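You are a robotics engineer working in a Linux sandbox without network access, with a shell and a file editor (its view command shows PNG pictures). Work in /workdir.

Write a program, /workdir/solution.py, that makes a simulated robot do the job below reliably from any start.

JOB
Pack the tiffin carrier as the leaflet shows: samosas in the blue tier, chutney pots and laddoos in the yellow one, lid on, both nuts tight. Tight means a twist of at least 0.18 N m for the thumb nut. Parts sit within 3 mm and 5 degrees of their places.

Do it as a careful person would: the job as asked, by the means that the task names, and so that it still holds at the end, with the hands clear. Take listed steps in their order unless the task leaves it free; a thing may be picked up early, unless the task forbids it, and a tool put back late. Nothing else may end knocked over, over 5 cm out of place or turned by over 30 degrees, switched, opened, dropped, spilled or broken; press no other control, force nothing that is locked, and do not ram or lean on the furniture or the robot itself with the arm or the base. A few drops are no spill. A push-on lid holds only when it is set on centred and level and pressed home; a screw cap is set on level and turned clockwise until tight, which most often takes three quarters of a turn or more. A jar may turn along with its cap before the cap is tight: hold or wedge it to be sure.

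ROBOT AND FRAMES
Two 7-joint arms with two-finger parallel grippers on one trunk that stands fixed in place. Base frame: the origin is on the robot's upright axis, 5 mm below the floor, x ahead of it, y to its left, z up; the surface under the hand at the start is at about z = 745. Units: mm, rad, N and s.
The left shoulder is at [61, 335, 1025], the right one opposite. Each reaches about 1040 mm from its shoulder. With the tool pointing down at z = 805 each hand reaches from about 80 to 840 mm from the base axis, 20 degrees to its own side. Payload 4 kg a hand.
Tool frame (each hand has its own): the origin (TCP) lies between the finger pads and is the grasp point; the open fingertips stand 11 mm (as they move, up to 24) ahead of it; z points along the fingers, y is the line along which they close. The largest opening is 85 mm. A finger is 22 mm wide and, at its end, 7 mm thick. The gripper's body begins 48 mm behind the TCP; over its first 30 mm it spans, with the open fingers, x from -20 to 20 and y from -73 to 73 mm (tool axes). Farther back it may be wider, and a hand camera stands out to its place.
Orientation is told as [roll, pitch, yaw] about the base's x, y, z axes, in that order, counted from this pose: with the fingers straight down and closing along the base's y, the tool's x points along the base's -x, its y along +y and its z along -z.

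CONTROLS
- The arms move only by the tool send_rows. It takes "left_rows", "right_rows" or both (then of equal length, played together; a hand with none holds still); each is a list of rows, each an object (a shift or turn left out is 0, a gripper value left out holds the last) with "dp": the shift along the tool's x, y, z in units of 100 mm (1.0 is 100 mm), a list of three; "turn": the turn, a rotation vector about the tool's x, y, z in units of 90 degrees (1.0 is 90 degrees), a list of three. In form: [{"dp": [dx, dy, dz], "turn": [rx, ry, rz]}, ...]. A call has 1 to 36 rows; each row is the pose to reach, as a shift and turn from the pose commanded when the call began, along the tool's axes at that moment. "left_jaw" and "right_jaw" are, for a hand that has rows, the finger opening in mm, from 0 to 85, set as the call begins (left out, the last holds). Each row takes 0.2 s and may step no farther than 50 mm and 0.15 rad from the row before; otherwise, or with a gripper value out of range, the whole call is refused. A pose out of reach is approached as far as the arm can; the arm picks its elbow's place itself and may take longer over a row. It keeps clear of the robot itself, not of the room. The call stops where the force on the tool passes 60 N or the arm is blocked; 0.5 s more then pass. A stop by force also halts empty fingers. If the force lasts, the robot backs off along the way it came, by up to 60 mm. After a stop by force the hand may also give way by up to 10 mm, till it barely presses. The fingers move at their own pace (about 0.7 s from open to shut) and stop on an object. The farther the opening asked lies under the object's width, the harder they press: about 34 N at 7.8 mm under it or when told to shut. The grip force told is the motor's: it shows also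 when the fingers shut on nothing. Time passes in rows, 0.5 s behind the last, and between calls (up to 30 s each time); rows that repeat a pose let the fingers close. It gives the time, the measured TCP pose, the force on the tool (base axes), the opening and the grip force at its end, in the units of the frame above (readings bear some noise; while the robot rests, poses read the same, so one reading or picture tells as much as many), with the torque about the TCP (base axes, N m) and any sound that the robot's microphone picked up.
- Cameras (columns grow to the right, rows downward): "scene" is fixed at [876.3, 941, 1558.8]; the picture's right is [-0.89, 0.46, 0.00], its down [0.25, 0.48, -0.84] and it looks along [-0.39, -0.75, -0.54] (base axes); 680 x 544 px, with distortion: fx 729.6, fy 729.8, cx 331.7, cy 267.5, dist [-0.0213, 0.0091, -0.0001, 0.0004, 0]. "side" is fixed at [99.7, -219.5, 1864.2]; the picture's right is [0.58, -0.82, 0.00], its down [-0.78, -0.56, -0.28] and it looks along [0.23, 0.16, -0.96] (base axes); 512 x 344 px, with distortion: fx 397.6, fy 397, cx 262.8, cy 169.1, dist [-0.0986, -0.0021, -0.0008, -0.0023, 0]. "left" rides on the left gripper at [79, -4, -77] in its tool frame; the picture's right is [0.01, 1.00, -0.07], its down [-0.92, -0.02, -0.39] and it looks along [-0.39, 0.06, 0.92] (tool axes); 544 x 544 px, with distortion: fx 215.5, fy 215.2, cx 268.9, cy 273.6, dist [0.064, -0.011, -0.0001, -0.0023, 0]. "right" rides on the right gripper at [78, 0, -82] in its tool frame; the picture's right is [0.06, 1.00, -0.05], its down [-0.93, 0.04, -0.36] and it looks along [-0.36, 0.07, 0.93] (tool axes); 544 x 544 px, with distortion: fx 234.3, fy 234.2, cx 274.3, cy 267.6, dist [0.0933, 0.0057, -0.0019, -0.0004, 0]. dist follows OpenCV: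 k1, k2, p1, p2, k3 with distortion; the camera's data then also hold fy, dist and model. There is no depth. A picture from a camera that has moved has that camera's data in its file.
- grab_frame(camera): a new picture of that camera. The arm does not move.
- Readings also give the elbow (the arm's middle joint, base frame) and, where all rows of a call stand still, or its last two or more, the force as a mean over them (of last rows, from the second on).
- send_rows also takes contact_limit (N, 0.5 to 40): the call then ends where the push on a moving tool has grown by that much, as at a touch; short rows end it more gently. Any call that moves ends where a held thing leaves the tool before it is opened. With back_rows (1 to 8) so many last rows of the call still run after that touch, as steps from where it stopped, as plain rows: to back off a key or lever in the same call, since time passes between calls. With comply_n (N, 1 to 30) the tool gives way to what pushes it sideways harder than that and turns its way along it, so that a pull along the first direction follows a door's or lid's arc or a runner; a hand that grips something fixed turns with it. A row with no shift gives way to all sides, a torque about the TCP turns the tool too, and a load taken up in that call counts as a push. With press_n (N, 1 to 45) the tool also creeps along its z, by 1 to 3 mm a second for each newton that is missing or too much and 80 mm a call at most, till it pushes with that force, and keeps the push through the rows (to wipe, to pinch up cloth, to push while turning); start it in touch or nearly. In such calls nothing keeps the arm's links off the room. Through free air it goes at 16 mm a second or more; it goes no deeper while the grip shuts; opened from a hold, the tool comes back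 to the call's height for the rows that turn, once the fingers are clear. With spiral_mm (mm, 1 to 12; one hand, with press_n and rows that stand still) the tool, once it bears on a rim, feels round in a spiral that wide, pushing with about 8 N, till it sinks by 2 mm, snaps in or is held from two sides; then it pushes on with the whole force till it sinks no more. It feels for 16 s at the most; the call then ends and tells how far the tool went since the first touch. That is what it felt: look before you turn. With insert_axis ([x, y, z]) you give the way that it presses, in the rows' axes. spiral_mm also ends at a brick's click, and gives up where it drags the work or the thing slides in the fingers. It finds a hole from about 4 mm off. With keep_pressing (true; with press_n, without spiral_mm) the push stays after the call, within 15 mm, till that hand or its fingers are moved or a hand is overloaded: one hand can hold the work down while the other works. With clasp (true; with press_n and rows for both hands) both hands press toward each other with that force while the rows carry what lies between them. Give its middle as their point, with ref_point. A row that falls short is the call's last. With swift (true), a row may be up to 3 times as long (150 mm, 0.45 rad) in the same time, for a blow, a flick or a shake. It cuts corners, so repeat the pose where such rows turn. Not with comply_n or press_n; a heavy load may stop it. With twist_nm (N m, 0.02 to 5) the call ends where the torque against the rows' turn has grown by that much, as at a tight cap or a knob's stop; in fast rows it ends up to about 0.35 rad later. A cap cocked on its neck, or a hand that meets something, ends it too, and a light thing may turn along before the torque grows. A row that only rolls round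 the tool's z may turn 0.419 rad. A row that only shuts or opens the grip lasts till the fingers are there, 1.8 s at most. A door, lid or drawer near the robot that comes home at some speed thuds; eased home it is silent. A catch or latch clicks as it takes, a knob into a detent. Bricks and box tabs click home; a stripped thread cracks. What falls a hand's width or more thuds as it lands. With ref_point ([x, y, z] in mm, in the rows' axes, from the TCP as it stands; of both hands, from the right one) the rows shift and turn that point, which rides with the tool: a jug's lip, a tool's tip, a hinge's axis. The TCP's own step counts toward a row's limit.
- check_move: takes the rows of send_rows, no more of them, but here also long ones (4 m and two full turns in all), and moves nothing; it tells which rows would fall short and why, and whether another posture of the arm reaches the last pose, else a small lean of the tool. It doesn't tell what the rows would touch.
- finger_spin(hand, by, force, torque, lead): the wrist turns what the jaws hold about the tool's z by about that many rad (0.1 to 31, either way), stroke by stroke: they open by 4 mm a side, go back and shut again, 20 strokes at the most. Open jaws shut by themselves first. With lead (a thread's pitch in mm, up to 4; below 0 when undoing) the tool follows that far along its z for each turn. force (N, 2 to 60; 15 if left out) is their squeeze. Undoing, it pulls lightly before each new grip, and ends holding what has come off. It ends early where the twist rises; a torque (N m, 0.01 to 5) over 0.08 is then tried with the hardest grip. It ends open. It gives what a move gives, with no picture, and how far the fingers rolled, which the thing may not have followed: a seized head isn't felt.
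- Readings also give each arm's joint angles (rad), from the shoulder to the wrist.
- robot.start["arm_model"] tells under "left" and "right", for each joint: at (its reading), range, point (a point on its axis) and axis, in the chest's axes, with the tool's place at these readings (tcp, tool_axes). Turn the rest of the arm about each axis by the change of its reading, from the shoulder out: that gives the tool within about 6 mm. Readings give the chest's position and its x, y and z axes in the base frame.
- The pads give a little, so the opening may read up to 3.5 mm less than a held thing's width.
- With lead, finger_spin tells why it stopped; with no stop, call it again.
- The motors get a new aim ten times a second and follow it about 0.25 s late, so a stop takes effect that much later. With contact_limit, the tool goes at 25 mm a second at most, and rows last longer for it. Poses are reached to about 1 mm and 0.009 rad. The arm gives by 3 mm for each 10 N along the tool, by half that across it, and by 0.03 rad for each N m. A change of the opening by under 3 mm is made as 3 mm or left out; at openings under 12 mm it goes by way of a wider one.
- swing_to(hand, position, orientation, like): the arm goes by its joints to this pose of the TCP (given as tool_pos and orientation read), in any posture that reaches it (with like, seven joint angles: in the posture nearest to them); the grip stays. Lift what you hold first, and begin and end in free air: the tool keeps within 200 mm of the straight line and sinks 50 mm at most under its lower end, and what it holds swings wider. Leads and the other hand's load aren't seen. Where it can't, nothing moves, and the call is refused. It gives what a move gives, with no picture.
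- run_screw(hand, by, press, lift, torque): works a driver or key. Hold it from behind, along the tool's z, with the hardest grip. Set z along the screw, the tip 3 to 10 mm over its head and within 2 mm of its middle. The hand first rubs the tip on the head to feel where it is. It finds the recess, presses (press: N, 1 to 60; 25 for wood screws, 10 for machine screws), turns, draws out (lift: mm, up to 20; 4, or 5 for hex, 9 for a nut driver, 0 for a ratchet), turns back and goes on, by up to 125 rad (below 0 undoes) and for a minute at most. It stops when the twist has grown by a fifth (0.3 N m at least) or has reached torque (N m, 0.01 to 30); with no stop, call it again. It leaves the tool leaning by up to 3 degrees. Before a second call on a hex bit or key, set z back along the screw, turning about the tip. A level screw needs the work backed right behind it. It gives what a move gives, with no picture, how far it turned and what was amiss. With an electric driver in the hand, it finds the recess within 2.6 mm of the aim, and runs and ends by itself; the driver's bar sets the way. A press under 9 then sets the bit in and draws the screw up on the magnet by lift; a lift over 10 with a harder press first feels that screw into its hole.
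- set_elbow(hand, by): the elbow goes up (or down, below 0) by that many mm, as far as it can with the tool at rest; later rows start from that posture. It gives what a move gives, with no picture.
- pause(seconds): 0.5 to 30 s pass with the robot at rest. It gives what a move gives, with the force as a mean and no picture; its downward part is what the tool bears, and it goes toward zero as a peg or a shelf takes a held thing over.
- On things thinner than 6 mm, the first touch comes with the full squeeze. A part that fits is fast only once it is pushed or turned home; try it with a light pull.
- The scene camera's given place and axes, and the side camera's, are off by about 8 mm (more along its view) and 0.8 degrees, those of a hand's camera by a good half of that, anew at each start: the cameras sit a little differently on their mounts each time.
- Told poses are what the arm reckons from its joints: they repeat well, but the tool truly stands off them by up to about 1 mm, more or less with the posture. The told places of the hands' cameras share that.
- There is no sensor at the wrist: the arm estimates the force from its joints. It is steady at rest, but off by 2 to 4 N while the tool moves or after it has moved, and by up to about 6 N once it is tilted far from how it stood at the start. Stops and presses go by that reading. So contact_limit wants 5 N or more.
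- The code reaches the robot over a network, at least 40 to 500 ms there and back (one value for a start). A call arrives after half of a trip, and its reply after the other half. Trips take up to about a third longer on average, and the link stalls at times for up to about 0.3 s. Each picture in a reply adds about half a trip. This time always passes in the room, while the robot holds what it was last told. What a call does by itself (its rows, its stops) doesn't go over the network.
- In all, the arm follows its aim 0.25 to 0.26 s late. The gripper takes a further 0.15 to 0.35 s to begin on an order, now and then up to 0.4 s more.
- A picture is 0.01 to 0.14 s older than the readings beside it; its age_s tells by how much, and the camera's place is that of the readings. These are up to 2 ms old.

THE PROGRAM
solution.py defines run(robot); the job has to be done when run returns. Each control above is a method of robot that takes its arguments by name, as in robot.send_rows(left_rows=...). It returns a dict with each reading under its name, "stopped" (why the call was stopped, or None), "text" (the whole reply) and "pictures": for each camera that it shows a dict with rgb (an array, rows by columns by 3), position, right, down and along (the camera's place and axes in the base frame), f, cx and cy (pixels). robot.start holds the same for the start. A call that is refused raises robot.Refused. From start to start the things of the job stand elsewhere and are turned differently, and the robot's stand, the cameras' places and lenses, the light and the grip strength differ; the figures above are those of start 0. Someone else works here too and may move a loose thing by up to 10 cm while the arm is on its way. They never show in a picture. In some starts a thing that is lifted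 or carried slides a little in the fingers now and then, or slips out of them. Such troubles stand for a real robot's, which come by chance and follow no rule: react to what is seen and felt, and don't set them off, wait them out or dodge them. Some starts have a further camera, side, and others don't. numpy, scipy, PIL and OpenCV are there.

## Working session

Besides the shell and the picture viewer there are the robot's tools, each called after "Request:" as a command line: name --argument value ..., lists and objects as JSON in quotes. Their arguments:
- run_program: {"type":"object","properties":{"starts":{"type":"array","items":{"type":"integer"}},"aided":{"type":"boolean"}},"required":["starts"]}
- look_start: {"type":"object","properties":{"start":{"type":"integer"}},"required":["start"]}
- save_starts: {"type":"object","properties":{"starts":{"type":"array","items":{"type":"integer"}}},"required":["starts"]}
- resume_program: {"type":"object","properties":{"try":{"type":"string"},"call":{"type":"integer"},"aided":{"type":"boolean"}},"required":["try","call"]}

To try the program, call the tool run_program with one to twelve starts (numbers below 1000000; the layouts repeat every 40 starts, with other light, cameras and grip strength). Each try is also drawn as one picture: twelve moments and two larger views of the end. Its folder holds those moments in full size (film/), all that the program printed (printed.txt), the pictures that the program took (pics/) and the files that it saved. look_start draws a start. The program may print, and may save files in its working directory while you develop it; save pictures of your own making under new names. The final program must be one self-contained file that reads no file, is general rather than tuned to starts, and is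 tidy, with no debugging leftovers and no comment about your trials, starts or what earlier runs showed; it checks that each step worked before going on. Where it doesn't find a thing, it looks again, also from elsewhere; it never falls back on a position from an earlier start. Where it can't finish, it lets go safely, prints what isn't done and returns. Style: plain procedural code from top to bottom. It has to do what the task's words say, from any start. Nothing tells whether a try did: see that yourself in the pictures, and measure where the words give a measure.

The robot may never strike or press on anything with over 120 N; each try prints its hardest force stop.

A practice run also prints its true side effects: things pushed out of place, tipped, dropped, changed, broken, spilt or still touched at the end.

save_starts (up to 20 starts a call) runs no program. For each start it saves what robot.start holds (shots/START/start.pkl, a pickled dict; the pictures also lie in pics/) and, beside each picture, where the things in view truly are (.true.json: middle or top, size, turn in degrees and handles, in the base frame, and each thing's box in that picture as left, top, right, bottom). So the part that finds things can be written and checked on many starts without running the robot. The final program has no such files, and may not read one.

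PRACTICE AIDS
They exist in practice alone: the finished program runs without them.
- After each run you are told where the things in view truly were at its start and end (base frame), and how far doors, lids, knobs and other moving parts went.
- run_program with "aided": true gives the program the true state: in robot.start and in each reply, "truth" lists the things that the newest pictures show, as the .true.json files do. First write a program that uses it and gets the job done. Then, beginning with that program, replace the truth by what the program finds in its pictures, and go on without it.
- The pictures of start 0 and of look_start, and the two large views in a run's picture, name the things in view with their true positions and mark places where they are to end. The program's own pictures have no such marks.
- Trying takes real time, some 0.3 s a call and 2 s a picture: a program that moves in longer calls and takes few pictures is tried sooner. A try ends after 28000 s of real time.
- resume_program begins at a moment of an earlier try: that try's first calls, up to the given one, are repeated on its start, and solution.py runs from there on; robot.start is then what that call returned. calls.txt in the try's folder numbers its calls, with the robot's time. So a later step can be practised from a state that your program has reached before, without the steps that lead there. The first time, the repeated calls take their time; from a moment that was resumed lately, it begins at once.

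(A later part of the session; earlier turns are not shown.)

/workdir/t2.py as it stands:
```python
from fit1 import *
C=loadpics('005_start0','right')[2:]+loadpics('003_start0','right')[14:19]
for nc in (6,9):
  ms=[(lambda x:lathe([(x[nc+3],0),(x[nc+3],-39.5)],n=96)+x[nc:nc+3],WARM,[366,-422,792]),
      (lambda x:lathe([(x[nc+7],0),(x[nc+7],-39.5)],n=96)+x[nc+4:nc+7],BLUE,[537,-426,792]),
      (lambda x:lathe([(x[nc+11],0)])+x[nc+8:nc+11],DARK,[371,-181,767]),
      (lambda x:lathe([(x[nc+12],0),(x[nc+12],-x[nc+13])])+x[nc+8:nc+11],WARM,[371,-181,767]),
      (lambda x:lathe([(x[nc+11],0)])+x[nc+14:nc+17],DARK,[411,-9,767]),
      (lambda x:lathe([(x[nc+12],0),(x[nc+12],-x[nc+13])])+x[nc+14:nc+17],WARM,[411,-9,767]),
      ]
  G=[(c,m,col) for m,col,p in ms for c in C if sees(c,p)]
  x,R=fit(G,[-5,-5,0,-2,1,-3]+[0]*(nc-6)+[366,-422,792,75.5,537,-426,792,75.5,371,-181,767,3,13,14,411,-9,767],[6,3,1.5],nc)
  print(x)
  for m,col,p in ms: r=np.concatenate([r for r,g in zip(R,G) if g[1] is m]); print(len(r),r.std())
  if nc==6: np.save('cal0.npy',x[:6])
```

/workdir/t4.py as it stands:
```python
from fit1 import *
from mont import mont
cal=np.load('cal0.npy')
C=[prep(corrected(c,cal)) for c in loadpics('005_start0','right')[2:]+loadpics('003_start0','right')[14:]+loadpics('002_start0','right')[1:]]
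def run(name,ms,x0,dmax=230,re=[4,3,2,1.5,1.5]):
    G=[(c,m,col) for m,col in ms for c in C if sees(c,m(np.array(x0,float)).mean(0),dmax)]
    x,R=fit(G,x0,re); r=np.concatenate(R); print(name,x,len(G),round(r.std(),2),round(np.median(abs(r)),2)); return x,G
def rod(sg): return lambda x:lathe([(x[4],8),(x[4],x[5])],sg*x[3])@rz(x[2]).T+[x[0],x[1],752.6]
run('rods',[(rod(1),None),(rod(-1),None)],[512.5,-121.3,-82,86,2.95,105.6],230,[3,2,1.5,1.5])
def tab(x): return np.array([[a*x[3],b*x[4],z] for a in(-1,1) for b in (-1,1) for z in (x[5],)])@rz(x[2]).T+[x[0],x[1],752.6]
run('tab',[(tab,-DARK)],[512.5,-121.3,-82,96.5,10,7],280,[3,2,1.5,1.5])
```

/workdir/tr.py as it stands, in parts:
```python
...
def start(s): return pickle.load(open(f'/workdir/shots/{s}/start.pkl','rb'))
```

View /workdir/v/a.png

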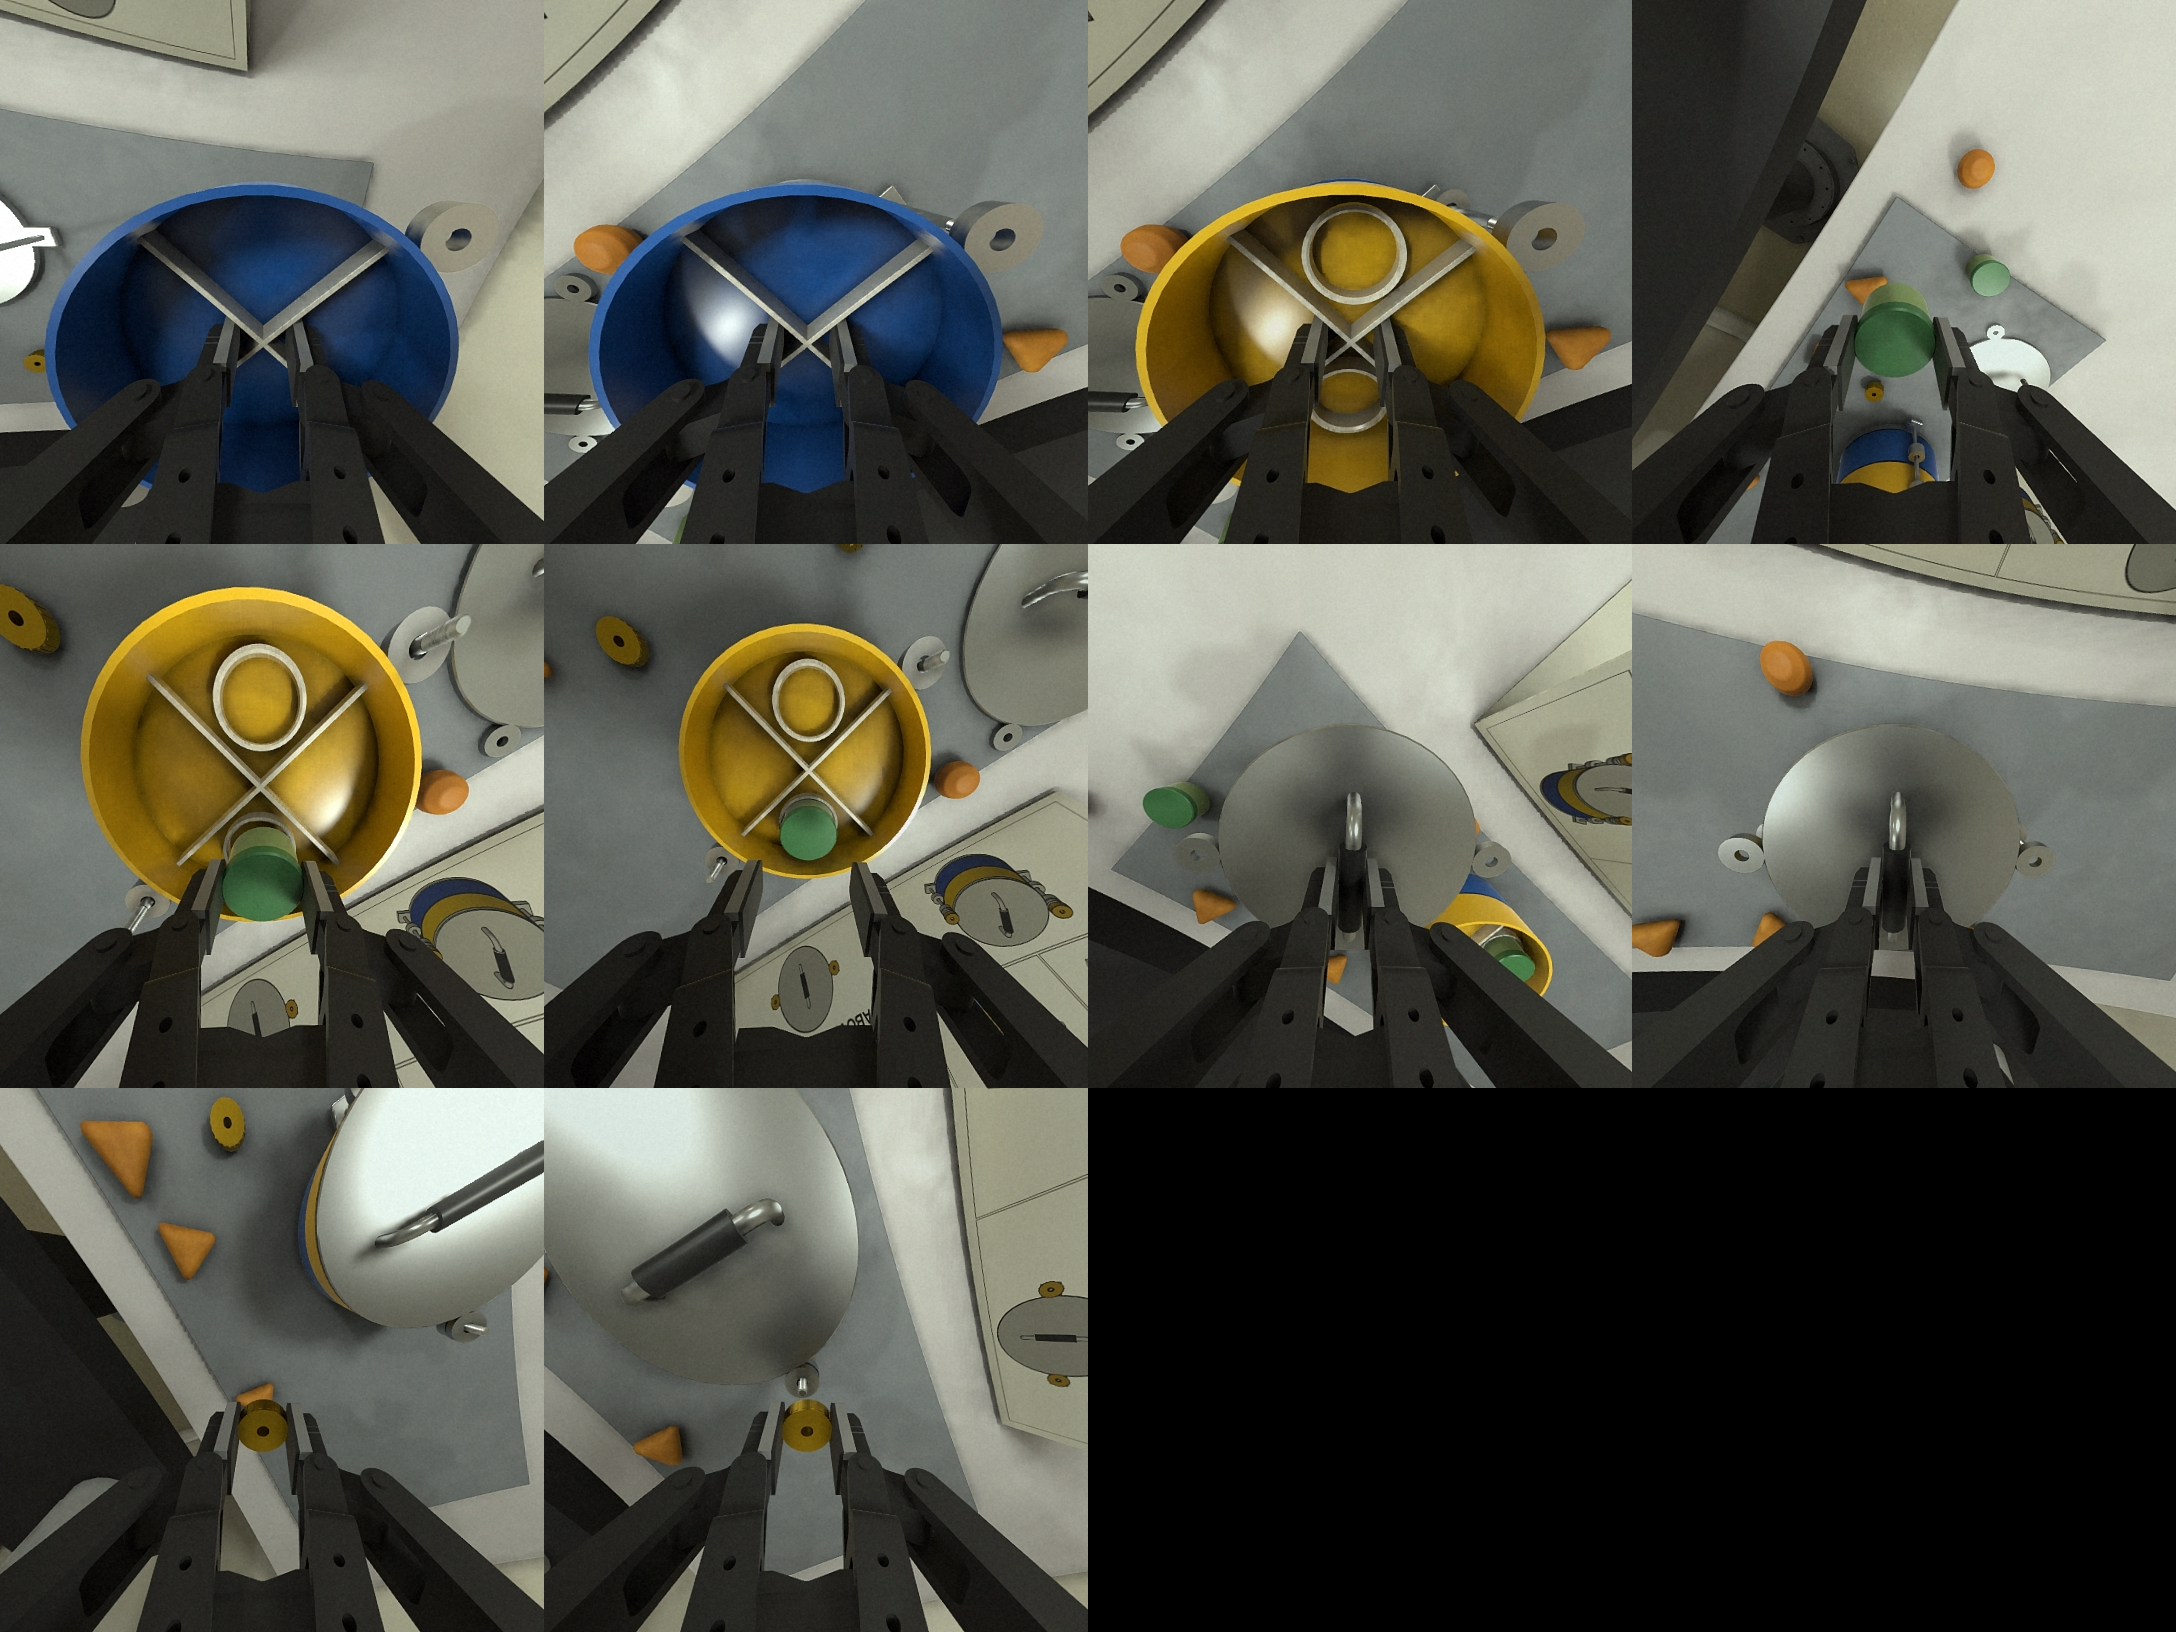

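```bash
cd /workdir; python3 -c "
from tr import *
import numpy as np
m=start(0)['arm_model']
print(m['left']['range']); print(m['left']['point']); print(m['left']['axis'][0])
"
mkdir -p old src; mv ex.py fit0.py fit1.py lib0.py t1.py t2.py t3.py t4.py old/
cat > src/a_head.py <<'EOF'
"""Packs the tiffin carrier: blue tier, samosas, yellow tier, pots, laddoos, lid, nuts.

Lengths are in mm and angles in rad. The parts' shapes are given at a nominal size; their true
size, their places and the height of the board are measured with the hand cameras.
A thing's pose is the middle of its underside (p) and its axes (R).
"""
from types import SimpleNamespace

import cv2
import numpy as np
from scipy.spatial.transform import Rotation

HANDS = ("left", "right")
SIDE = {"left": 1, "right": -1}
OTHER = {"left": "right", "right": "left"}
UP = np.array([0.0, 0.0, 1.0])
FINGERS_DOWN = np.diag([-1.0, 1.0, -1.0])
CAMERA_MOUNT = np.array([80.0, 0.0, -79.0])
UPPER_ARM, FOREARM, HAND_LENGTH = 421.0, 314.0, 309.5

state = SimpleNamespace()


# ---------------------------------------------------------------- geometry

def norm(v):
    return np.linalg.norm(v, axis=-1)


def heading(angle):
    return np.array([np.cos(angle), np.sin(angle), 0.0])


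def bearing(v):
    return np.arctan2(v[1], v[0])


def wrap(angle, period=2 * np.pi):
    return (angle + period / 2) % period - period / 2


def rotation(vector):
    return cv2.Rodrigues(np.asarray(vector, float))[0]


def rotation_vector(R):
    return Rotation.from_matrix(R).as_rotvec()


def spin(angle):
    return rotation(angle * UP)


def lean_of(axis):
    """The rotation vector that tips the vertical onto this axis."""
    across = np.array([-axis[1], axis[0], 0.0]) + [1e-9, 0, 0]
    return across / norm(across) * np.arctan2(norm(across), axis[2])


def tool_axes(yaw, lean=(0, 0, 0)):
    return rotation(lean) @ spin(yaw) @ FINGERS_DOWN
EOF
cat > collect.py <<'EOF'
import pickle
def shoulder(hand): return np.array([60.,330*SIDE[hand],1025.])
def measured(hand):
    r=state.reading
    return np.array(r[hand+'_tool_pos'],float), Rotation.from_euler('xyz',r[hand+'_orientation']).as_matrix()@FINGERS_DOWN
def angles(hand,p,R):
    lean=lean_of(-R[:,2]); yaw=bearing((rotation(-lean)@R@FINGERS_DOWN)[:,0])
    mid=bearing(p-HAND_LENGTH*R[:,2]-shoulder(hand))+SIDE[hand]*2.65
    return np.array([lean[0],lean[1],mid+wrap(yaw-mid)])
def move(hand,p,R,jaw=None,hold=1,**kw):
    p0,R0=state.aim[hand]; a0,a1=angles(hand,p0,R0),angles(hand,p,R)
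    n=int(max(1,np.ceil(norm(p-p0)/45),np.ceil(norm(a1-a0)/.135)))
    P=[]
    for k in range(1,n+1):
        a=a0+(a1-a0)*k/n; P.append((p0+(p-p0)*k/n,tool_axes(a[2],a*[1,1,0])))
    P+=P[-1:]*hold
    while P:
        q,P=P[:36],P[36:]; p0,R0=state.aim[hand]
        args={hand+'_rows':[dict(dp=list(R0.T@(x-p0)/100),turn=list(rotation_vector(R0.T@Q)/(np.pi/2))) for x,Q in q]}
        if jaw is not None: args[hand+'_jaw']=jaw
        state.reading=state.robot.send_rows(**args,**kw); state.aim[hand]=q[-1]
    m=measured(hand)
    if norm(m[0]-p)>4 or state.reading['stopped'] or norm(rotation_vector(m[1]@R.T))>.03:
        print('short',hand,p.round(),a1.round(2),(m[0]-p).round(),state.reading['stopped'],state.reading[hand+'_joint angles']); state.aim[hand]=m
def snap(hand,name):
    r=state.robot.grab_frame(camera=hand); c=r['pictures'][hand]
    c.update(tool=measured(hand),jaw=state.reading[hand+'_grip_width'],hand=hand,name=name,joints=state.reading[hand+'_joint angles'],truth=r['truth'])
    state.pics.append(c)
def view(hand,name,target,dist,yaw,lean=(0,0,0),off=.1):
    R=tool_axes(yaw,lean); move(hand,target-R@(np.array([-off,0,1.])*dist+CAMERA_MOUNT),R); snap(hand,name)
def run(robot):
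    state.robot=robot; state.reading=robot.start; state.aim={h:measured(h) for h in HANDS}; state.pics=[]
    T=robot.start['truth']; fr=[t for t in T if 'frame' in t['name']][0]; Z=fr['foot_top_z'][0]
    park=lambda h: move(h,np.array([340.,330*SIDE[h],1070]),tool_axes(SIDE[h]*.3),jaw=50)
    for h in HANDS: park(h)
    for h in HANDS:
        for x,y in ([(480,250),(650,220),(620,0),(470,-30)] if h=='left' else [(480,-350),(650,-340),(620,-130),(470,-100)]):
            p=np.array([x,y,1085.]); move(h,p,tool_axes(SIDE[h]*.1)); snap(h,'survey')
        C=np.array([np.clip(fr['centre'][0]-60,440,560),60 if h=='left' else -150,Z]); az=bearing(C-shoulder(h)); s=SIDE[h]
        for yaw,d,l in ((.4,1.9,.5),(1.6,0,0),(2.8,-1.9,.5),(4.,1.9,.45),(5.,0,0)):
            view(h,'cal',C,300 if l else 260,az+s*yaw,l*heading(az+s*d+np.pi/2))
        for kind in ('frame','lid','blue','yellow','samosa','pot','laddoo','nut'):
            for t in T:
                c=np.array(t['centre'])
                if kind in t['name'] and (c[1]>0)==(h=='left') and norm((c-shoulder(h))[:2])<690:
                    az=bearing(c-shoulder(h)); c[2]=Z+20
                    if kind=='frame':
                        for a in (.5,2.5,4.6): view(h,kind,c,230,az+s*a,off=.3)
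                    else:
                        view(h,kind,c,230,az+s*.5,off=.45)
                        near=norm((c-fr['centre'])[:2])<160
                        view(h,kind,c,230 if near else 160,az+s*1.5,off=0.)
                    break
        park(h)
    pickle.dump(state.pics,open('pics.pkl','wb'))
    print(len(state.pics),state.reading['clock'])
EOF
cat src/a_head.py collect.py > solution.py
```

```text
[[-3.05433, 3.05433], [-2.19911, 2.19911], [-3.05433, 3.05433], [0.03491, 2.53073], [-3.05433, 3.05433], [-2.04204, 2.04204], [-3.05433, 3.05433]]
[[60.0, 330.0, -128.4], [61.2, 335.2, 0.0], [145.3, 321.7, 192.5], [223.9, 297.2, 386.2], [373.6, 158.0, 344.9], [451.6, 89.6, 323.4], [451.5, 89.3, 155.9]]
[0.0, 0.0, -1.0]
```

Request:
run_program --starts '[1,2]' --aided true

```text
start 1: the program ran to its end; ended at 117 s after 78 calls; force stops 0; side effects: none; picture: runs/011_start1/film.png
truly, at the start (base frame, mm): tiffin frame middle [645.0, -99.0, 811.0], turned -85.0 degrees; blue tier middle [700.0, -450.0, 777.0], turned -176.0 degrees; yellow tier middle [670.0, 224.0, 777.0], turned -4.0 degrees; samosa middle [466.0, 78.0, 767.0], turned -121.0 degrees; samosa middle [487.0, -37.0, 767.0], turned -140.0 degrees; samosa middle [471.0, -124.0, 767.0], turned 28.0 degrees; samosa middle [470.0, -216.0, 767.0], turned -141.0 degrees; chutney pot middle [554.0, 135.0, 772.0], turned -83.0 degrees; laddoo middle [526.0, 326.0, 765.0], turned 171.0 degrees; chutney pot middle [431.0, 180.0, 772.0], turned -36.0 degrees; laddoo middle [428.0, 276.0, 772.0], turned -144.0 degrees; tiffin lid middle [478.0, -338.0, 776.0], turned -159.0 degrees; thumb nut middle [527.0, 48.0, 763.0], turned 72.0 degrees; thumb nut middle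 [751.0, -81.0, 763.0], turned -89.0 degrees; grey pastry board middle [591.0, -88.0, 752.0], turned -90.0 degrees
truly, at the end (base frame, mm): tiffin frame middle [645.0, -99.0, 811.0], turned -85.0 degrees; blue tier middle [700.0, -450.0, 777.0], turned -176.0 degrees; yellow tier middle [670.0, 224.0, 777.0], turned -4.0 degrees; samosa middle [466.0, 78.0, 767.0], turned -121.0 degrees; samosa middle [487.0, -37.0, 767.0], turned -140.0 degrees; samosa middle [471.0, -124.0, 767.0], turned 28.0 degrees; samosa middle [470.0, -216.0, 767.0], turned -141.0 degrees; chutney pot middle [554.0, 135.0, 772.0], turned -83.0 degrees; laddoo middle [526.0, 326.0, 765.0], turned 171.0 degrees; chutney pot middle [431.0, 180.0, 772.0], turned -36.0 degrees; laddoo middle [428.0, 276.0, 772.0], turned -144.0 degrees; tiffin lid middle [478.0, -338.0, 776.0], turned -159.0 degrees; thumb nut middle [527.0, 48.0, 763.0], turned 72.0 degrees; thumb nut middle [751.0, -81.0, 763.0], turned -89.0 degrees
short left [ 620.    0. 1085.] [0.  0.  0.1] [ 6. 41. -1.] None [0.457, 1.012, -0.346, 0.094, 0.33, 2.04, 2.55]
37 116.7

start 2: the program ran to its end; ended at 121 s after 82 calls; force stops 0; side effects: none; picture: runs/011_start2/film.png
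truly, at the start (base frame, mm): tiffin frame middle [555.0, -103.0, 794.0], turned -95.0 degrees; blue tier middle [599.0, 239.0, 761.0], turned -109.0 degrees; yellow tier middle [584.0, -441.0, 761.0], turned 33.0 degrees; samosa middle [415.0, 59.0, 752.0], turned 168.0 degrees; samosa middle [430.0, -44.0, 752.0], turned -15.0 degrees; samosa middle [388.0, -141.0, 752.0], turned 13.0 degrees; samosa middle [405.0, -240.0, 752.0], turned -170.0 degrees; chutney pot middle [525.0, 65.0, 757.0], turned -158.0 degrees; laddoo middle [596.0, 58.0, 757.0], turned -153.0 degrees; chutney pot middle [392.0, 243.0, 757.0], turned -88.0 degrees; laddoo middle [449.0, 317.0, 750.0], turned -165.0 degrees; tiffin lid middle [360.0, -409.0, 761.0], turned -111.0 degrees; thumb nut middle [374.0, 120.0, 748.0], turned 138.0 degrees; thumb nut middle [629.0, -166.0, 748.0], turned 99.0 degrees; grey pastry board middle [479.0, -118.0, 737.0], turned -91.0 degrees
truly, at the end (base frame, mm): tiffin frame middle [555.0, -103.0, 794.0], turned -95.0 degrees; blue tier middle [599.0, 239.0, 761.0], turned -109.0 degrees; yellow tier middle [584.0, -441.0, 761.0], turned 33.0 degrees; samosa middle [415.0, 59.0, 752.0], turned 168.0 degrees; samosa middle [430.0, -44.0, 752.0], turned -15.0 degrees; samosa middle [388.0, -141.0, 752.0], turned 13.0 degrees; samosa middle [405.0, -240.0, 752.0], turned -170.0 degrees; chutney pot middle [525.0, 65.0, 757.0], turned -158.0 degrees; laddoo middle [596.0, 58.0, 757.0], turned -153.0 degrees; chutney pot middle [392.0, 243.0, 757.0], turned -88.0 degrees; laddoo middle [449.0, 317.0, 750.0], turned -165.0 degrees; tiffin lid middle [360.0, -409.0, 761.0], turned -111.0 degrees; thumb nut middle [374.0, 120.0, 748.0], turned 138.0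 degrees; thumb nut middle [629.0, -166.0, 748.0], turned 99.0 degrees; grey pastry board middle [479.0, -118.0, 737.0], turned -91.0 degrees
short left [ 620.    0. 1085.] [0.  0.  0.1] [ 4. 40. -0.] None [0.445, 1.012, -0.595, 0.113, 0.562, 2.032, 2.525]
39 120.5
```

```bash
cd /workdir; sed -i 's/(650,220),(620,0),(470,-30)/(650,220),(600,50),(470,-30)/; s/1085\./1070./' collect.py; cat src/a_head.py collect.py > solution.py
```

```text
(no output)
```

Request:
run_program --starts '[3,4,5,6,7,10,12,13,14,17]' --aided true

```text
start 3: the program ran to its end; ended at 118 s after 74 calls; force stops 0; side effects: none; picture: runs/012_start3/film.png
truly, at the start (base frame, mm): tiffin frame middle [524.0, -133.0, 811.0], turned -93.0 degrees; blue tier middle [531.0, -395.0, 777.0], turned 58.0 degrees; yellow tier middle [361.0, -394.0, 777.0], turned 88.0 degrees; samosa middle [663.0, -64.0, 767.0], turned -83.0 degrees; samosa middle [399.0, -98.0, 767.0], turned 158.0 degrees; samosa middle [348.0, -218.0, 767.0], turned -109.0 degrees; samosa middle [653.0, -249.0, 761.0], turned 1.0 degrees; chutney pot middle [358.0, 120.0, 773.0], turned -138.0 degrees; laddoo middle [421.0, 14.0, 773.0], turned 110.0 degrees; chutney pot middle [418.0, 264.0, 773.0], turned -171.0 degrees; laddoo middle [448.0, 164.0, 773.0], turned 95.0 degrees; tiffin lid middle [568.0, 116.0, 777.0], turned 140.0 degrees; thumb nut middle [567.0, -1.0, 764.0], turned -66.0 degrees; thumb nut middle [635.0, -156.0, 764.0], turned 144.0 degrees; grey pastry board middle [474.0, -118.0, 753.0], turned -95.0 degrees; tiffin carrier leaflet middle [831.0, -109.0, 878.0], turned -90.0 degrees
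truly, at the end (base frame, mm): tiffin frame middle [524.0, -133.0, 811.0], turned -93.0 degrees; blue tier middle [531.0, -395.0, 777.0], turned 58.0 degrees; yellow tier middle [361.0, -394.0, 777.0], turned 88.0 degrees; samosa middle [663.0, -64.0, 767.0], turned -83.0 degrees; samosa middle [399.0, -98.0, 767.0], turned 158.0 degrees; samosa middle [348.0, -218.0, 767.0], turned -109.0 degrees; samosa middle [653.0, -249.0, 761.0], turned 1.0 degrees; chutney pot middle [358.0, 120.0, 773.0], turned -138.0 degrees; laddoo middle [421.0, 14.0, 773.0], turned 110.0 degrees; chutney pot middle [418.0, 264.0, 773.0], turned -171.0 degrees; laddoo middle [448.0, 164.0, 773.0], turned 95.0 degrees; tiffin lid middle [568.0, 116.0, 777.0], turned 140.0 degrees; thumb nut middle [567.0, -1.0, 764.0], turned -66.0 degrees; thumb nut middle [635.0, -156.0, 764.0], turned 144.0 degrees; grey pastry board middle [474.0, -118.0, 753.0], turned -95.0 degrees
35 117.9

start 4: the program ran to its end; ended at 118 s after 74 calls; force stops 0; side effects: none; picture: runs/012_start4/film.png
truly, at the start (base frame, mm): tiffin frame middle [550.0, -176.0, 801.0], turned 163.0 degrees; blue tier middle [297.0, -391.0, 766.0], turned 50.0 degrees; yellow tier middle [519.0, -462.0, 766.0], turned -95.0 degrees; samosa middle [349.0, -10.0, 756.0], turned -24.0 degrees; samosa middle [326.0, -78.0, 756.0], turned 146.0 degrees; samosa middle [323.0, -162.0, 756.0], turned -80.0 degrees; samosa middle [311.0, -247.0, 756.0], turned -56.0 degrees; chutney pot middle [374.0, 93.0, 762.0], turned -57.0 degrees; laddoo middle [435.0, 73.0, 762.0], turned -103.0 degrees; chutney pot middle [388.0, 186.0, 762.0], turned 165.0 degrees; laddoo middle [344.0, 315.0, 754.0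], turned -58.0 degrees; tiffin lid middle [549.0, 91.0, 766.0], turned 117.0 degrees; thumb nut middle [510.0, -27.0, 753.0], turned 46.0 degrees; thumb nut middle [375.0, -277.0, 753.0], turned -97.0 degrees; grey pastry board middle [443.0, -139.0, 742.0], turned -96.0 degrees; tiffin carrier leaflet middle [775.0, -155.0, 873.0], turned -95.0 degrees
truly, at the end (base frame, mm): tiffin frame middle [550.0, -176.0, 801.0], turned 163.0 degrees; blue tier middle [297.0, -391.0, 766.0], turned 50.0 degrees; yellow tier middle [519.0, -462.0, 766.0], turned -95.0 degrees; samosa middle [349.0, -10.0, 756.0], turned -24.0 degrees; samosa middle [326.0, -78.0, 756.0], turned 146.0 degrees; samosa middle [323.0, -162.0, 756.0], turned -80.0 degrees; samosa middle [311.0, -247.0, 756.0], turned -56.0 degrees; chutney pot middle [374.0, 93.0, 762.0], turned -57.0 degrees; laddoo middle [435.0, 73.0, 762.0], turned -103.0 degrees; chutney pot middle [388.0, 186.0, 762.0], turned 165.0 degrees; laddoo middle [344.0, 315.0, 754.0], turned -58.0 degrees; tiffin lid middle [549.0, 91.0, 766.0], turned 117.0 degrees; thumb nut middle [510.0, -27.0, 753.0], turned 46.0 degrees; thumb nut middle [375.0, -277.0, 753.0], turned -97.0 degrees; grey pastry board middle [443.0, -139.0, 742.0], turned -96.0 degrees
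35 117.5

start 5: the program ran to its end; ended at 139 s after 78 calls; force stops 0; side effects: none; picture: runs/012_start5/film.png
truly, at the start (base frame, mm): tiffin frame middle [591.0, -16.0, 803.0], turned 170.0 degrees; blue tier middle [380.0, -284.0, 769.0], turned 122.0 degrees; yellow tier middle [569.0, -322.0, 769.0], turned 35.0 degrees; samosa middle [334.0, 91.0, 759.0], turned 107.0 degrees; samosa middle [401.0, 27.0, 759.0], turned -177.0 degrees; samosa middle [412.0, -86.0, 759.0], turned 35.0 degrees; samosa middle [364.0, -146.0, 759.0], turned -59.0 degrees; chutney pot middle [321.0, 164.0, 764.0], turned 17.0 degrees; laddoo middle [403.0, 367.0, 756.0], turned -150.0 degrees; chutney pot middle [353.0, 247.0, 764.0], turned -11.0 degrees; laddoo middle [304.0, 346.0, 758.0], turned 33.0 degrees; tiffin lid middle [529.0, 146.0, 768.0], turned -107.0 degrees; thumb nut middle [597.0, -175.0, 756.0], turned 30.0 degrees; thumb nut middle [526.0, -199.0, 756.0], turned 44.0 degrees; grey pastry board middle [454.0, -39.0, 744.0], turned -89.0 degrees; tiffin carrier leaflet middle [793.0, -40.0, 864.0], turned -91.0 degrees
truly, at the end (base frame, mm): tiffin frame middle [591.0, -16.0, 803.0], turned 170.0 degrees; blue tier middle [380.0, -284.0, 769.0], turned 122.0 degrees; yellow tier middle [569.0, -322.0, 769.0], turned 35.0 degrees; samosa middle [334.0, 91.0, 759.0], turned 107.0 degrees; samosa middle [401.0, 27.0, 759.0], turned -177.0 degrees; samosa middle [412.0, -86.0, 759.0], turned 35.0 degrees; samosa middle [364.0, -146.0, 759.0], turned -59.0 degrees; chutney pot middle [321.0, 164.0, 764.0], turned 17.0 degrees; laddoo middle [403.0, 367.0, 756.0], turned -150.0 degrees; chutney pot middle [353.0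, 247.0, 764.0], turned -11.0 degrees; laddoo middle [304.0, 346.0, 758.0], turned 33.0 degrees; tiffin lid middle [529.0, 146.0, 768.0], turned -107.0 degrees; thumb nut middle [597.0, -175.0, 756.0], turned 30.0 degrees; thumb nut middle [526.0, -199.0, 756.0], turned 44.0 degrees
37 138.7

start 6: the program ran to its end; ended at 105 s after 78 calls; force stops 0; side effects: none; picture: runs/012_start6/film.png
truly, at the start (base frame, mm): tiffin frame middle [538.0, 45.0, 804.0], turned -79.0 degrees; blue tier middle [419.0, -238.0, 771.0], turned 46.0 degrees; yellow tier middle [624.0, -209.0, 771.0], turned -77.0 degrees; samosa middle [374.0, 159.0, 762.0], turned 55.0 degrees; samosa middle [307.0, 188.0, 762.0], turned 95.0 degrees; samosa middle [359.0, -60.0, 762.0], turned -143.0 degrees; samosa middle [335.0, 108.0, 762.0], turned -100.0 degrees; chutney pot middle [413.0, 427.0, 764.0], turned -54.0 degrees; laddoo middle [279.0, 442.0, 760.0], turned -29.0 degrees; chutney pot middle [365.0, 295.0, 767.0], turned -23.0 degrees; laddoo middle [405.0, 257.0, 767.0], turned 3.0 degrees; tiffin lid middle [524.0, 300.0, 771.0], turned 98.0 degrees; thumb nut middle [320.0, 2.0, 758.0], turned -133.0 degrees; thumb nut middle [616.0, 187.0, 758.0], turned -42.0 degrees; grey pastry board middle [475.0, 27.0, 748.0], turned -82.0 degrees
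truly, at the end (base frame, mm): tiffin frame middle [538.0, 45.0, 804.0], turned -79.0 degrees; blue tier middle [419.0, -238.0, 771.0], turned 46.0 degrees; yellow tier middle [624.0, -209.0, 771.0], turned -77.0 degrees; samosa middle [374.0, 159.0, 762.0], turned 55.0 degrees; samosa middle [307.0, 188.0, 762.0], turned 95.0 degrees; samosa middle [359.0, -60.0, 762.0], turned -143.0 degrees; samosa middle [335.0, 108.0, 762.0], turned -100.0 degrees; chutney pot middle [413.0, 427.0, 764.0], turned -54.0 degrees; laddoo middle [279.0, 442.0, 760.0], turned -29.0 degrees; chutney pot middle [365.0, 295.0, 767.0], turned -23.0 degrees; laddoo middle [405.0, 257.0, 767.0], turned 3.0 degrees; tiffin lid middle [524.0, 300.0, 771.0], turned 98.0 degrees; thumb nut middle [320.0, 2.0, 758.0], turned -133.0 degrees; thumb nut middle [616.0, 187.0, 758.0], turned -42.0 degrees
short left [ 600.   50. 1070.] [0.  0.  0.1] [ 33. 116.  -0.] None [0.654, 1.023, 1.702, 0.719, -1.274, 2.054, -3.067]
short left [ 470.  -30. 1070.] [0.  0.  0.1] [100. 124.  -1.] None [0.918, 1.03, 1.81, 0.939, -1.236, 2.053, -3.061]
short left [506. 106. 932.] [0.   0.   1.03] [19. 22.  4.] None [0.963, 1.269, 1.899, 1.529, -1.414, 2.051, -3.063]
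short left [364.  34. 945.] [ 0.31 -0.39  2.23] [160.  94.  -9.] None [0.965, 1.267, 1.899, 1.534, -1.412, 2.051, -3.058]
short left [454. 142. 961.] [-0.44  0.11  3.43] [ 69. -13. -26.] None [0.967, 1.269, 1.899, 1.539, -1.41, 2.049, -3.061]
short left [463.   8. 932.] [0.   0.   4.43] [ 60. 122.   3.] None [0.967, 1.269, 1.901, 1.545, -1.41, 2.047, -3.065]
short left [534.  55. 922.] [0.   0.   1.96] [12. -8.  0.] None [1.068, 1.398, 2.026, 1.285, -1.525, 2.049, -3.058]
short left [531.  36. 922.] [0.   0.   4.06] [14. 11.  0.] None [1.068, 1.398, 2.025, 1.288, -1.522, 2.049, -3.063]
short left [535. 379. 852.] [0.   0.   1.44] [-13. -32.  24.] None [0.641, 1.506, 2.07, 1.742, -1.415, 2.049, -3.056]
short left [386.  47. 852.] [0.  0.  0.6] [-16.  -6.  15.] None [1.468, 1.522, 2.082, 1.876, -1.351, 2.044, -3.067]
37 104.7

start 7: the program ran to its end; ended at 147 s after 82 calls; force stops 0; side effects: none; picture: runs/012_start7/film.png
truly, at the start (base frame, mm): tiffin frame middle [525.0, -53.0, 796.0], turned -71.0 degrees; blue tier middle [401.0, -359.0, 763.0], turned -14.0 degrees; yellow tier middle [582.0, -308.0, 763.0], turned 145.0 degrees; samosa middle [398.0, 48.0, 753.0], turned -158.0 degrees; samosa middle [336.0, -96.0, 753.0], turned -69.0 degrees; samosa middle [402.0, -115.0, 753.0], turned -102.0 degrees; samosa middle [335.0, -185.0, 753.0], turned 50.0 degrees; chutney pot middle [303.0, 190.0, 759.0], turned 72.0 degrees; laddoo middle [330.0, 121.0, 758.0], turned -66.0 degrees; chutney pot middle [322.0, -43.0, 759.0], turned -121.0 degrees; laddoo middle [419.0, 229.0, 758.0], turned -107.0 degrees; tiffin lid middle [577.0, 184.0, 762.0], turned -170.0 degrees; thumb nut middle [296.0, 259.0, 750.0], turned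 4.0 degrees; thumb nut middle [632.0, 10.0, 750.0], turned 97.0 degrees; grey pastry board middle [477.0, -72.0, 739.0], turned -84.0 degrees
truly, at the end (base frame, mm): tiffin frame middle [525.0, -53.0, 796.0], turned -71.0 degrees; blue tier middle [401.0, -359.0, 763.0], turned -14.0 degrees; yellow tier middle [582.0, -308.0, 763.0], turned 145.0 degrees; samosa middle [398.0, 48.0, 753.0], turned -158.0 degrees; samosa middle [336.0, -96.0, 753.0], turned -69.0 degrees; samosa middle [402.0, -115.0, 753.0], turned -102.0 degrees; samosa middle [335.0, -185.0, 753.0], turned 50.0 degrees; chutney pot middle [303.0, 190.0, 759.0], turned 72.0 degrees; laddoo middle [330.0, 121.0, 758.0], turned -66.0 degrees; chutney pot middle [322.0, -43.0, 759.0], turned -121.0 degrees; laddoo middle [419.0, 229.0, 758.0], turned -107.0 degrees; tiffin lid middle [577.0, 184.0, 762.0], turned -170.0 degrees; thumb nut middle [296.0, 259.0, 750.0], turned 4.0 degrees; thumb nut middle [632.0, 10.0, 750.0], turned 97.0 degrees; grey pastry board middle [477.0, -72.0, 739.0], turned -84.0 degrees
39 146.7

start 10: the program ran to its end; ended at 94 s after 64 calls; force stops 0; side effects: none; picture: runs/012_start10/film.png
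truly, at the start (base frame, mm): tiffin frame middle [729.0, -93.0, 808.0], turned -97.0 degrees; blue tier middle [584.0, -344.0, 773.0], turned 15.0 degrees; yellow tier middle [830.0, -414.0, 773.0], turned 163.0 degrees; samosa middle [640.0, 76.0, 763.0], turned 164.0 degrees; samosa middle [593.0, -16.0, 763.0], turned -159.0 degrees; samosa middle [804.0, -295.0, 763.0], turned -153.0 degrees; samosa middle [566.0, -189.0, 763.0], turned 91.0 degrees; chutney pot middle [688.0, 312.0, 765.0], turned 63.0 degrees; laddoo middle [699.0, 162.0, 769.0], turned 64.0 degrees; chutney pot middle [638.0, 194.0, 769.0], turned -136.0 degrees; laddoo middle [644.0, 140.0, 769.0], turned -113.0 degrees; tiffin lid middle [814.0, 154.0, 773.0], turned -137.0 degrees; thumb nut middle [567.0, 192.0, 760.0], turned -173.0 degrees; thumb nut middle [755.0, -211.0, 760.0], turned 11.0 degrees; grey pastry board middle [695.0, -83.0, 748.0], turned -96.0 degrees
truly, at the end (base frame, mm): tiffin frame middle [729.0, -93.0, 808.0], turned -97.0 degrees; blue tier middle [584.0, -344.0, 773.0], turned 15.0 degrees; yellow tier middle [830.0, -414.0, 773.0], turned 163.0 degrees; samosa middle [640.0, 76.0, 763.0], turned 164.0 degrees; samosa middle [593.0, -16.0, 763.0], turned -159.0 degrees; samosa middle [804.0, -295.0, 763.0], turned -153.0 degrees; samosa middle [566.0, -189.0, 763.0], turned 91.0 degrees; chutney pot middle [688.0, 312.0, 765.0], turned 63.0 degrees; laddoo middle [699.0, 162.0, 769.0], turned 64.0 degrees; chutney pot middle [638.0, 194.0, 769.0], turned -136.0 degrees; laddoo middle [644.0, 140.0, 769.0], turned -113.0 degrees; tiffin lid middle [814.0, 154.0, 773.0], turned -137.0 degrees; thumb nut middle [567.0, 192.0, 760.0], turned -173.0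 degrees; thumb nut middle [755.0, -211.0, 760.0], turned 11.0 degrees
30 94.3

start 12: the program ran to its end; ended at 114 s after 74 calls; force stops 0; side effects: none; picture: runs/012_start12/film.png
truly, at the start (base frame, mm): tiffin frame middle [490.0, -196.0, 809.0], turned -82.0 degrees; blue tier middle [338.0, -438.0, 775.0], turned 68.0 degrees; yellow tier middle [551.0, 113.0, 775.0], turned 38.0 degrees; samosa middle [342.0, -37.0, 766.0], turned -87.0 degrees; samosa middle [335.0, -111.0, 766.0], turned 5.0 degrees; samosa middle [324.0, -209.0, 766.0], turned 35.0 degrees; samosa middle [332.0, -306.0, 766.0], turned -172.0 degrees; chutney pot middle [337.0, 52.0, 771.0], turned -11.0 degrees; laddoo middle [341.0, 258.0, 763.0], turned -53.0 degrees; chutney pot middle [353.0, 112.0, 771.0], turned -48.0 degrees; laddoo middle [423.0, 133.0, 771.0], turned -28.0 degrees; tiffin lid middle [619.0, -494.0, 775.0], turned 9.0 degrees; thumb nut middle [275.0, -109.0, 762.0], turned -53.0 degrees; thumb nut middle [639.0, -120.0, 755.0], turned 142.0 degrees; grey pastry board middle [446.0, -177.0, 751.0], turned -89.0 degrees
truly, at the end (base frame, mm): tiffin frame middle [490.0, -196.0, 809.0], turned -82.0 degrees; blue tier middle [338.0, -438.0, 775.0], turned 68.0 degrees; yellow tier middle [551.0, 113.0, 775.0], turned 38.0 degrees; samosa middle [342.0, -37.0, 766.0], turned -87.0 degrees; samosa middle [335.0, -111.0, 766.0], turned 5.0 degrees; samosa middle [324.0, -209.0, 766.0], turned 35.0 degrees; samosa middle [332.0, -306.0, 766.0], turned -172.0 degrees; chutney pot middle [337.0, 52.0, 771.0], turned -11.0 degrees; laddoo middle [341.0, 258.0, 763.0], turned -53.0 degrees; chutney pot middle [353.0,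 112.0, 771.0], turned -48.0 degrees; laddoo middle [423.0, 133.0, 771.0], turned -28.0 degrees; tiffin lid middle [619.0, -494.0, 775.0], turned 9.0 degrees; thumb nut middle [275.0, -109.0, 762.0], turned -53.0 degrees; thumb nut middle [639.0, -120.0, 755.0], turned 142.0 degrees; grey pastry board middle [446.0, -177.0, 751.0], turned -89.0 degrees
short right [ 620. -130. 1070.] [ 0.   0.  -0.1] [  2. -21.  -0.] None [0.707, 1.023, 1.721, 0.761, -1.262, 2.053, -3.067]
short right [ 462. -199.  936.] [ 0.    0.   -1.16] [ 10. -13.   2.] None [0.955, 1.292, 2.042, 1.785, -1.237, 2.051, -3.061]
short right [ 331. -109.  949.] [-0.36 -0.35 -2.36] [ 140. -104.  -11.] None [0.951, 1.29, 2.04, 1.787, -1.236, 2.051, -3.063]
short right [ 405. -228.  965.] [ 0.45  0.05 -3.56] [ 64.  14. -27.] None [0.955, 1.29, 2.042, 1.792, -1.232, 2.049, -3.06]
short right [432. -97. 936.] [ 0.    0.   -4.56] [  37. -118.    1.] None [0.953, 1.288, 2.042, 1.805, -1.236, 2.047, -3.058]
short right [ 484. -205.  926.] [ 0.   0.  -2.2] [12.  4. -0.] None [0.981, 1.389, 2.091, 1.696, -1.297, 2.047, -3.056]
short right [ 486. -186.  926.] [ 0.   0.  -4.3] [  9. -16.   0.] None [0.981, 1.388, 2.091, 1.698, -1.295, 2.047, -3.06]
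short right [ 602. -572.  856.] [ 0.    0.   -1.79] [-0. 74. 55.] None [0.232, 1.424, 2.032, 1.283, -1.559, 2.047, -3.058]
short right [403. -88. 856.] [ 0.   0.  -0.7] [-14.   4.  11.] None [1.363, 1.524, 2.098, 1.918, -1.328, 2.051, -3.061]
35 113.7

start 13: the program ran to its end; ended at 115 s after 78 calls; force stops 0; side effects: none; picture: runs/012_start13/film.png
truly, at the start (base frame, mm): tiffin frame middle [489.0, -157.0, 804.0], turned -93.0 degrees; blue tier middle [561.0, 82.0, 771.0], turned -66.0 degrees; yellow tier middle [561.0, -506.0, 771.0], turned 173.0 degrees; samosa middle [341.0, -48.0, 761.0], turned -149.0 degrees; samosa middle [315.0, -120.0, 761.0], turned 77.0 degrees; samosa middle [632.0, -99.0, 761.0], turned -112.0 degrees; samosa middle [339.0, -293.0, 761.0], turned -113.0 degrees; chutney pot middle [345.0, 43.0, 766.0], turned -168.0 degrees; laddoo middle [446.0, 37.0, 766.0], turned 121.0 degrees; chutney pot middle [462.0, 232.0, 762.0], turned 136.0 degrees; laddoo middle [302.0, 205.0, 766.0], turned -151.0 degrees; tiffin lid middle [369.0, -431.0, 770.0], turned 103.0 degrees; thumb nut middle [383.0, 178.0, 758.0], turned -65.0 degrees; thumb nut middle [617.0, -273.0, 758.0], turned 152.0 degrees; grey pastry board middle [460.0, -171.0, 747.0], turned -90.0 degrees; tiffin carrier leaflet middle [803.0, -158.0, 874.0], turned -86.0 degrees
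truly, at the end (base frame, mm): tiffin frame middle [489.0, -157.0, 804.0], turned -93.0 degrees; blue tier middle [561.0, 82.0, 771.0], turned -66.0 degrees; yellow tier middle [561.0, -506.0, 771.0], turned 173.0 degrees; samosa middle [341.0, -48.0, 761.0], turned -149.0 degrees; samosa middle [315.0, -120.0, 761.0], turned 77.0 degrees; samosa middle [632.0, -99.0, 761.0], turned -112.0 degrees; samosa middle [339.0, -293.0, 761.0], turned -113.0 degrees; chutney pot middle [345.0, 43.0, 766.0], turned -168.0 degrees; laddoo middle [446.0, 37.0, 766.0], turned 121.0 degrees; chutney pot middle [462.0, 232.0, 762.0], turned 136.0 degrees; laddoo middle [302.0, 205.0, 766.0], turned -151.0 degrees; tiffin lid middle [369.0, -431.0, 770.0], turned 103.0 degrees; thumb nut middle [383.0, 178.0, 758.0], turned -65.0 degrees; thumb nut middle [617.0, -273.0, 758.0], turned 152.0 degrees; grey pastry board middle [460.0, -171.0, 747.0], turned -90.0 degrees
37 115.1

start 14: the program ran to its end; ended at 124 s after 78 calls; force stops 0; side effects: none; picture: runs/012_start14/film.png
truly, at the start (base frame, mm): tiffin frame middle [671.0, 26.0, 797.0], turned 173.0 degrees; blue tier middle [630.0, 260.0, 763.0], turned 26.0 degrees; yellow tier middle [734.0, -357.0, 763.0], turned 12.0 degrees; samosa middle [484.0, 87.0, 753.0], turned 166.0 degrees; samosa middle [443.0, 37.0, 753.0], turned -41.0 degrees; samosa middle [436.0, -82.0, 753.0], turned 82.0 degrees; samosa middle [676.0, -218.0, 753.0], turned 52.0 degrees; chutney pot middle [444.0, 336.0, 759.0], turned -98.0 degrees; laddoo middle [415.0, 142.0, 759.0], turned -65.0 degrees; chutney pot middle [509.0, 202.0, 759.0], turned 112.0 degrees; laddoo middle [429.0, 247.0, 759.0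], turned -96.0 degrees; tiffin lid middle [495.0, -290.0, 763.0], turned 112.0 degrees; thumb nut middle [756.0, -136.0, 750.0], turned -148.0 degrees; thumb nut middle [674.0, -154.0, 750.0], turned -113.0 degrees; grey pastry board middle [576.0, -28.0, 739.0], turned -84.0 degrees
truly, at the end (base frame, mm): tiffin frame middle [671.0, 26.0, 797.0], turned 173.0 degrees; blue tier middle [630.0, 260.0, 763.0], turned 26.0 degrees; yellow tier middle [734.0, -357.0, 763.0], turned 12.0 degrees; samosa middle [484.0, 87.0, 753.0], turned 166.0 degrees; samosa middle [443.0, 37.0, 753.0], turned -41.0 degrees; samosa middle [436.0, -82.0, 753.0], turned 82.0 degrees; samosa middle [676.0, -218.0, 753.0], turned 52.0 degrees; chutney pot middle [444.0, 336.0, 759.0], turned -98.0 degrees; laddoo middle [415.0, 142.0, 759.0], turned -65.0 degrees; chutney pot middle [509.0, 202.0, 759.0], turned 112.0 degrees; laddoo middle [429.0, 247.0, 759.0], turned -96.0 degrees; tiffin lid middle [495.0, -290.0, 763.0], turned 112.0 degrees; thumb nut middle [756.0, -136.0, 750.0], turned -148.0 degrees; thumb nut middle [674.0, -154.0, 750.0], turned -113.0 degrees
37 124.1

start 17: the program ran to its end; ended at 117 s after 78 calls; force stops 0; side effects: none; picture: runs/012_start17/film.png
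truly, at the start (base frame, mm): tiffin frame middle [648.0, -176.0, 812.0], turned -74.0 degrees; blue tier middle [734.0, -450.0, 778.0], turned 71.0 degrees; yellow tier middle [545.0, -439.0, 778.0], turned 61.0 degrees; samosa middle [564.0, -7.0, 768.0], turned 45.0 degrees; samosa middle [479.0, -76.0, 768.0], turned 160.0 degrees; samosa middle [478.0, 41.0, 768.0], turned 19.0 degrees; samosa middle [479.0, -234.0, 768.0], turned 34.0 degrees; chutney pot middle [555.0, 237.0, 771.0], turned -130.0 degrees; laddoo middle [763.0, -57.0, 773.0], turned 126.0 degrees; chutney pot middle [434.0, 210.0, 774.0], turned 26.0 degrees; laddoo middle [513.0, 179.0, 773.0], turned 64.0 degrees; tiffin lid middle [673.0, 105.0, 777.0], turned 54.0 degrees; thumb nut middle [779.0, -194.0, 765.0], turned 176.0 degrees; thumb nut middle [589.0, -314.0, 765.0], turned -4.0 degrees; grey pastry board middle [607.0, -165.0, 754.0], turned -83.0 degrees
truly, at the end (base frame, mm): tiffin frame middle [645.0, -207.0, 812.0], turned -61.0 degrees; blue tier middle [734.0, -450.0, 778.0], turned 71.0 degrees; yellow tier middle [545.0, -439.0, 778.0], turned 61.0 degrees; samosa middle [564.0, -7.0, 768.0], turned 45.0 degrees; samosa middle [479.0, -76.0, 768.0], turned 160.0 degrees; samosa middle [478.0, 41.0, 768.0], turned 19.0 degrees; samosa middle [479.0, -234.0, 768.0], turned 34.0 degrees; chutney pot middle [555.0, 237.0, 771.0], turned -130.0 degrees; laddoo middle [763.0, -57.0, 773.0], turned 126.0 degrees; chutney pot middle [434.0, 210.0, 774.0], turned 26.0 degrees; laddoo middle [513.0, 179.0, 773.0], turned 64.0 degrees; tiffin lid middle [673.0, 105.0, 777.0], turned 54.0 degrees; thumb nut middle [779.0, -194.0, 765.0], turned 176.0 degrees; grey pastry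 board middle [607.0, -165.0, 754.0], turned -83.0 degrees
37 117.2
```

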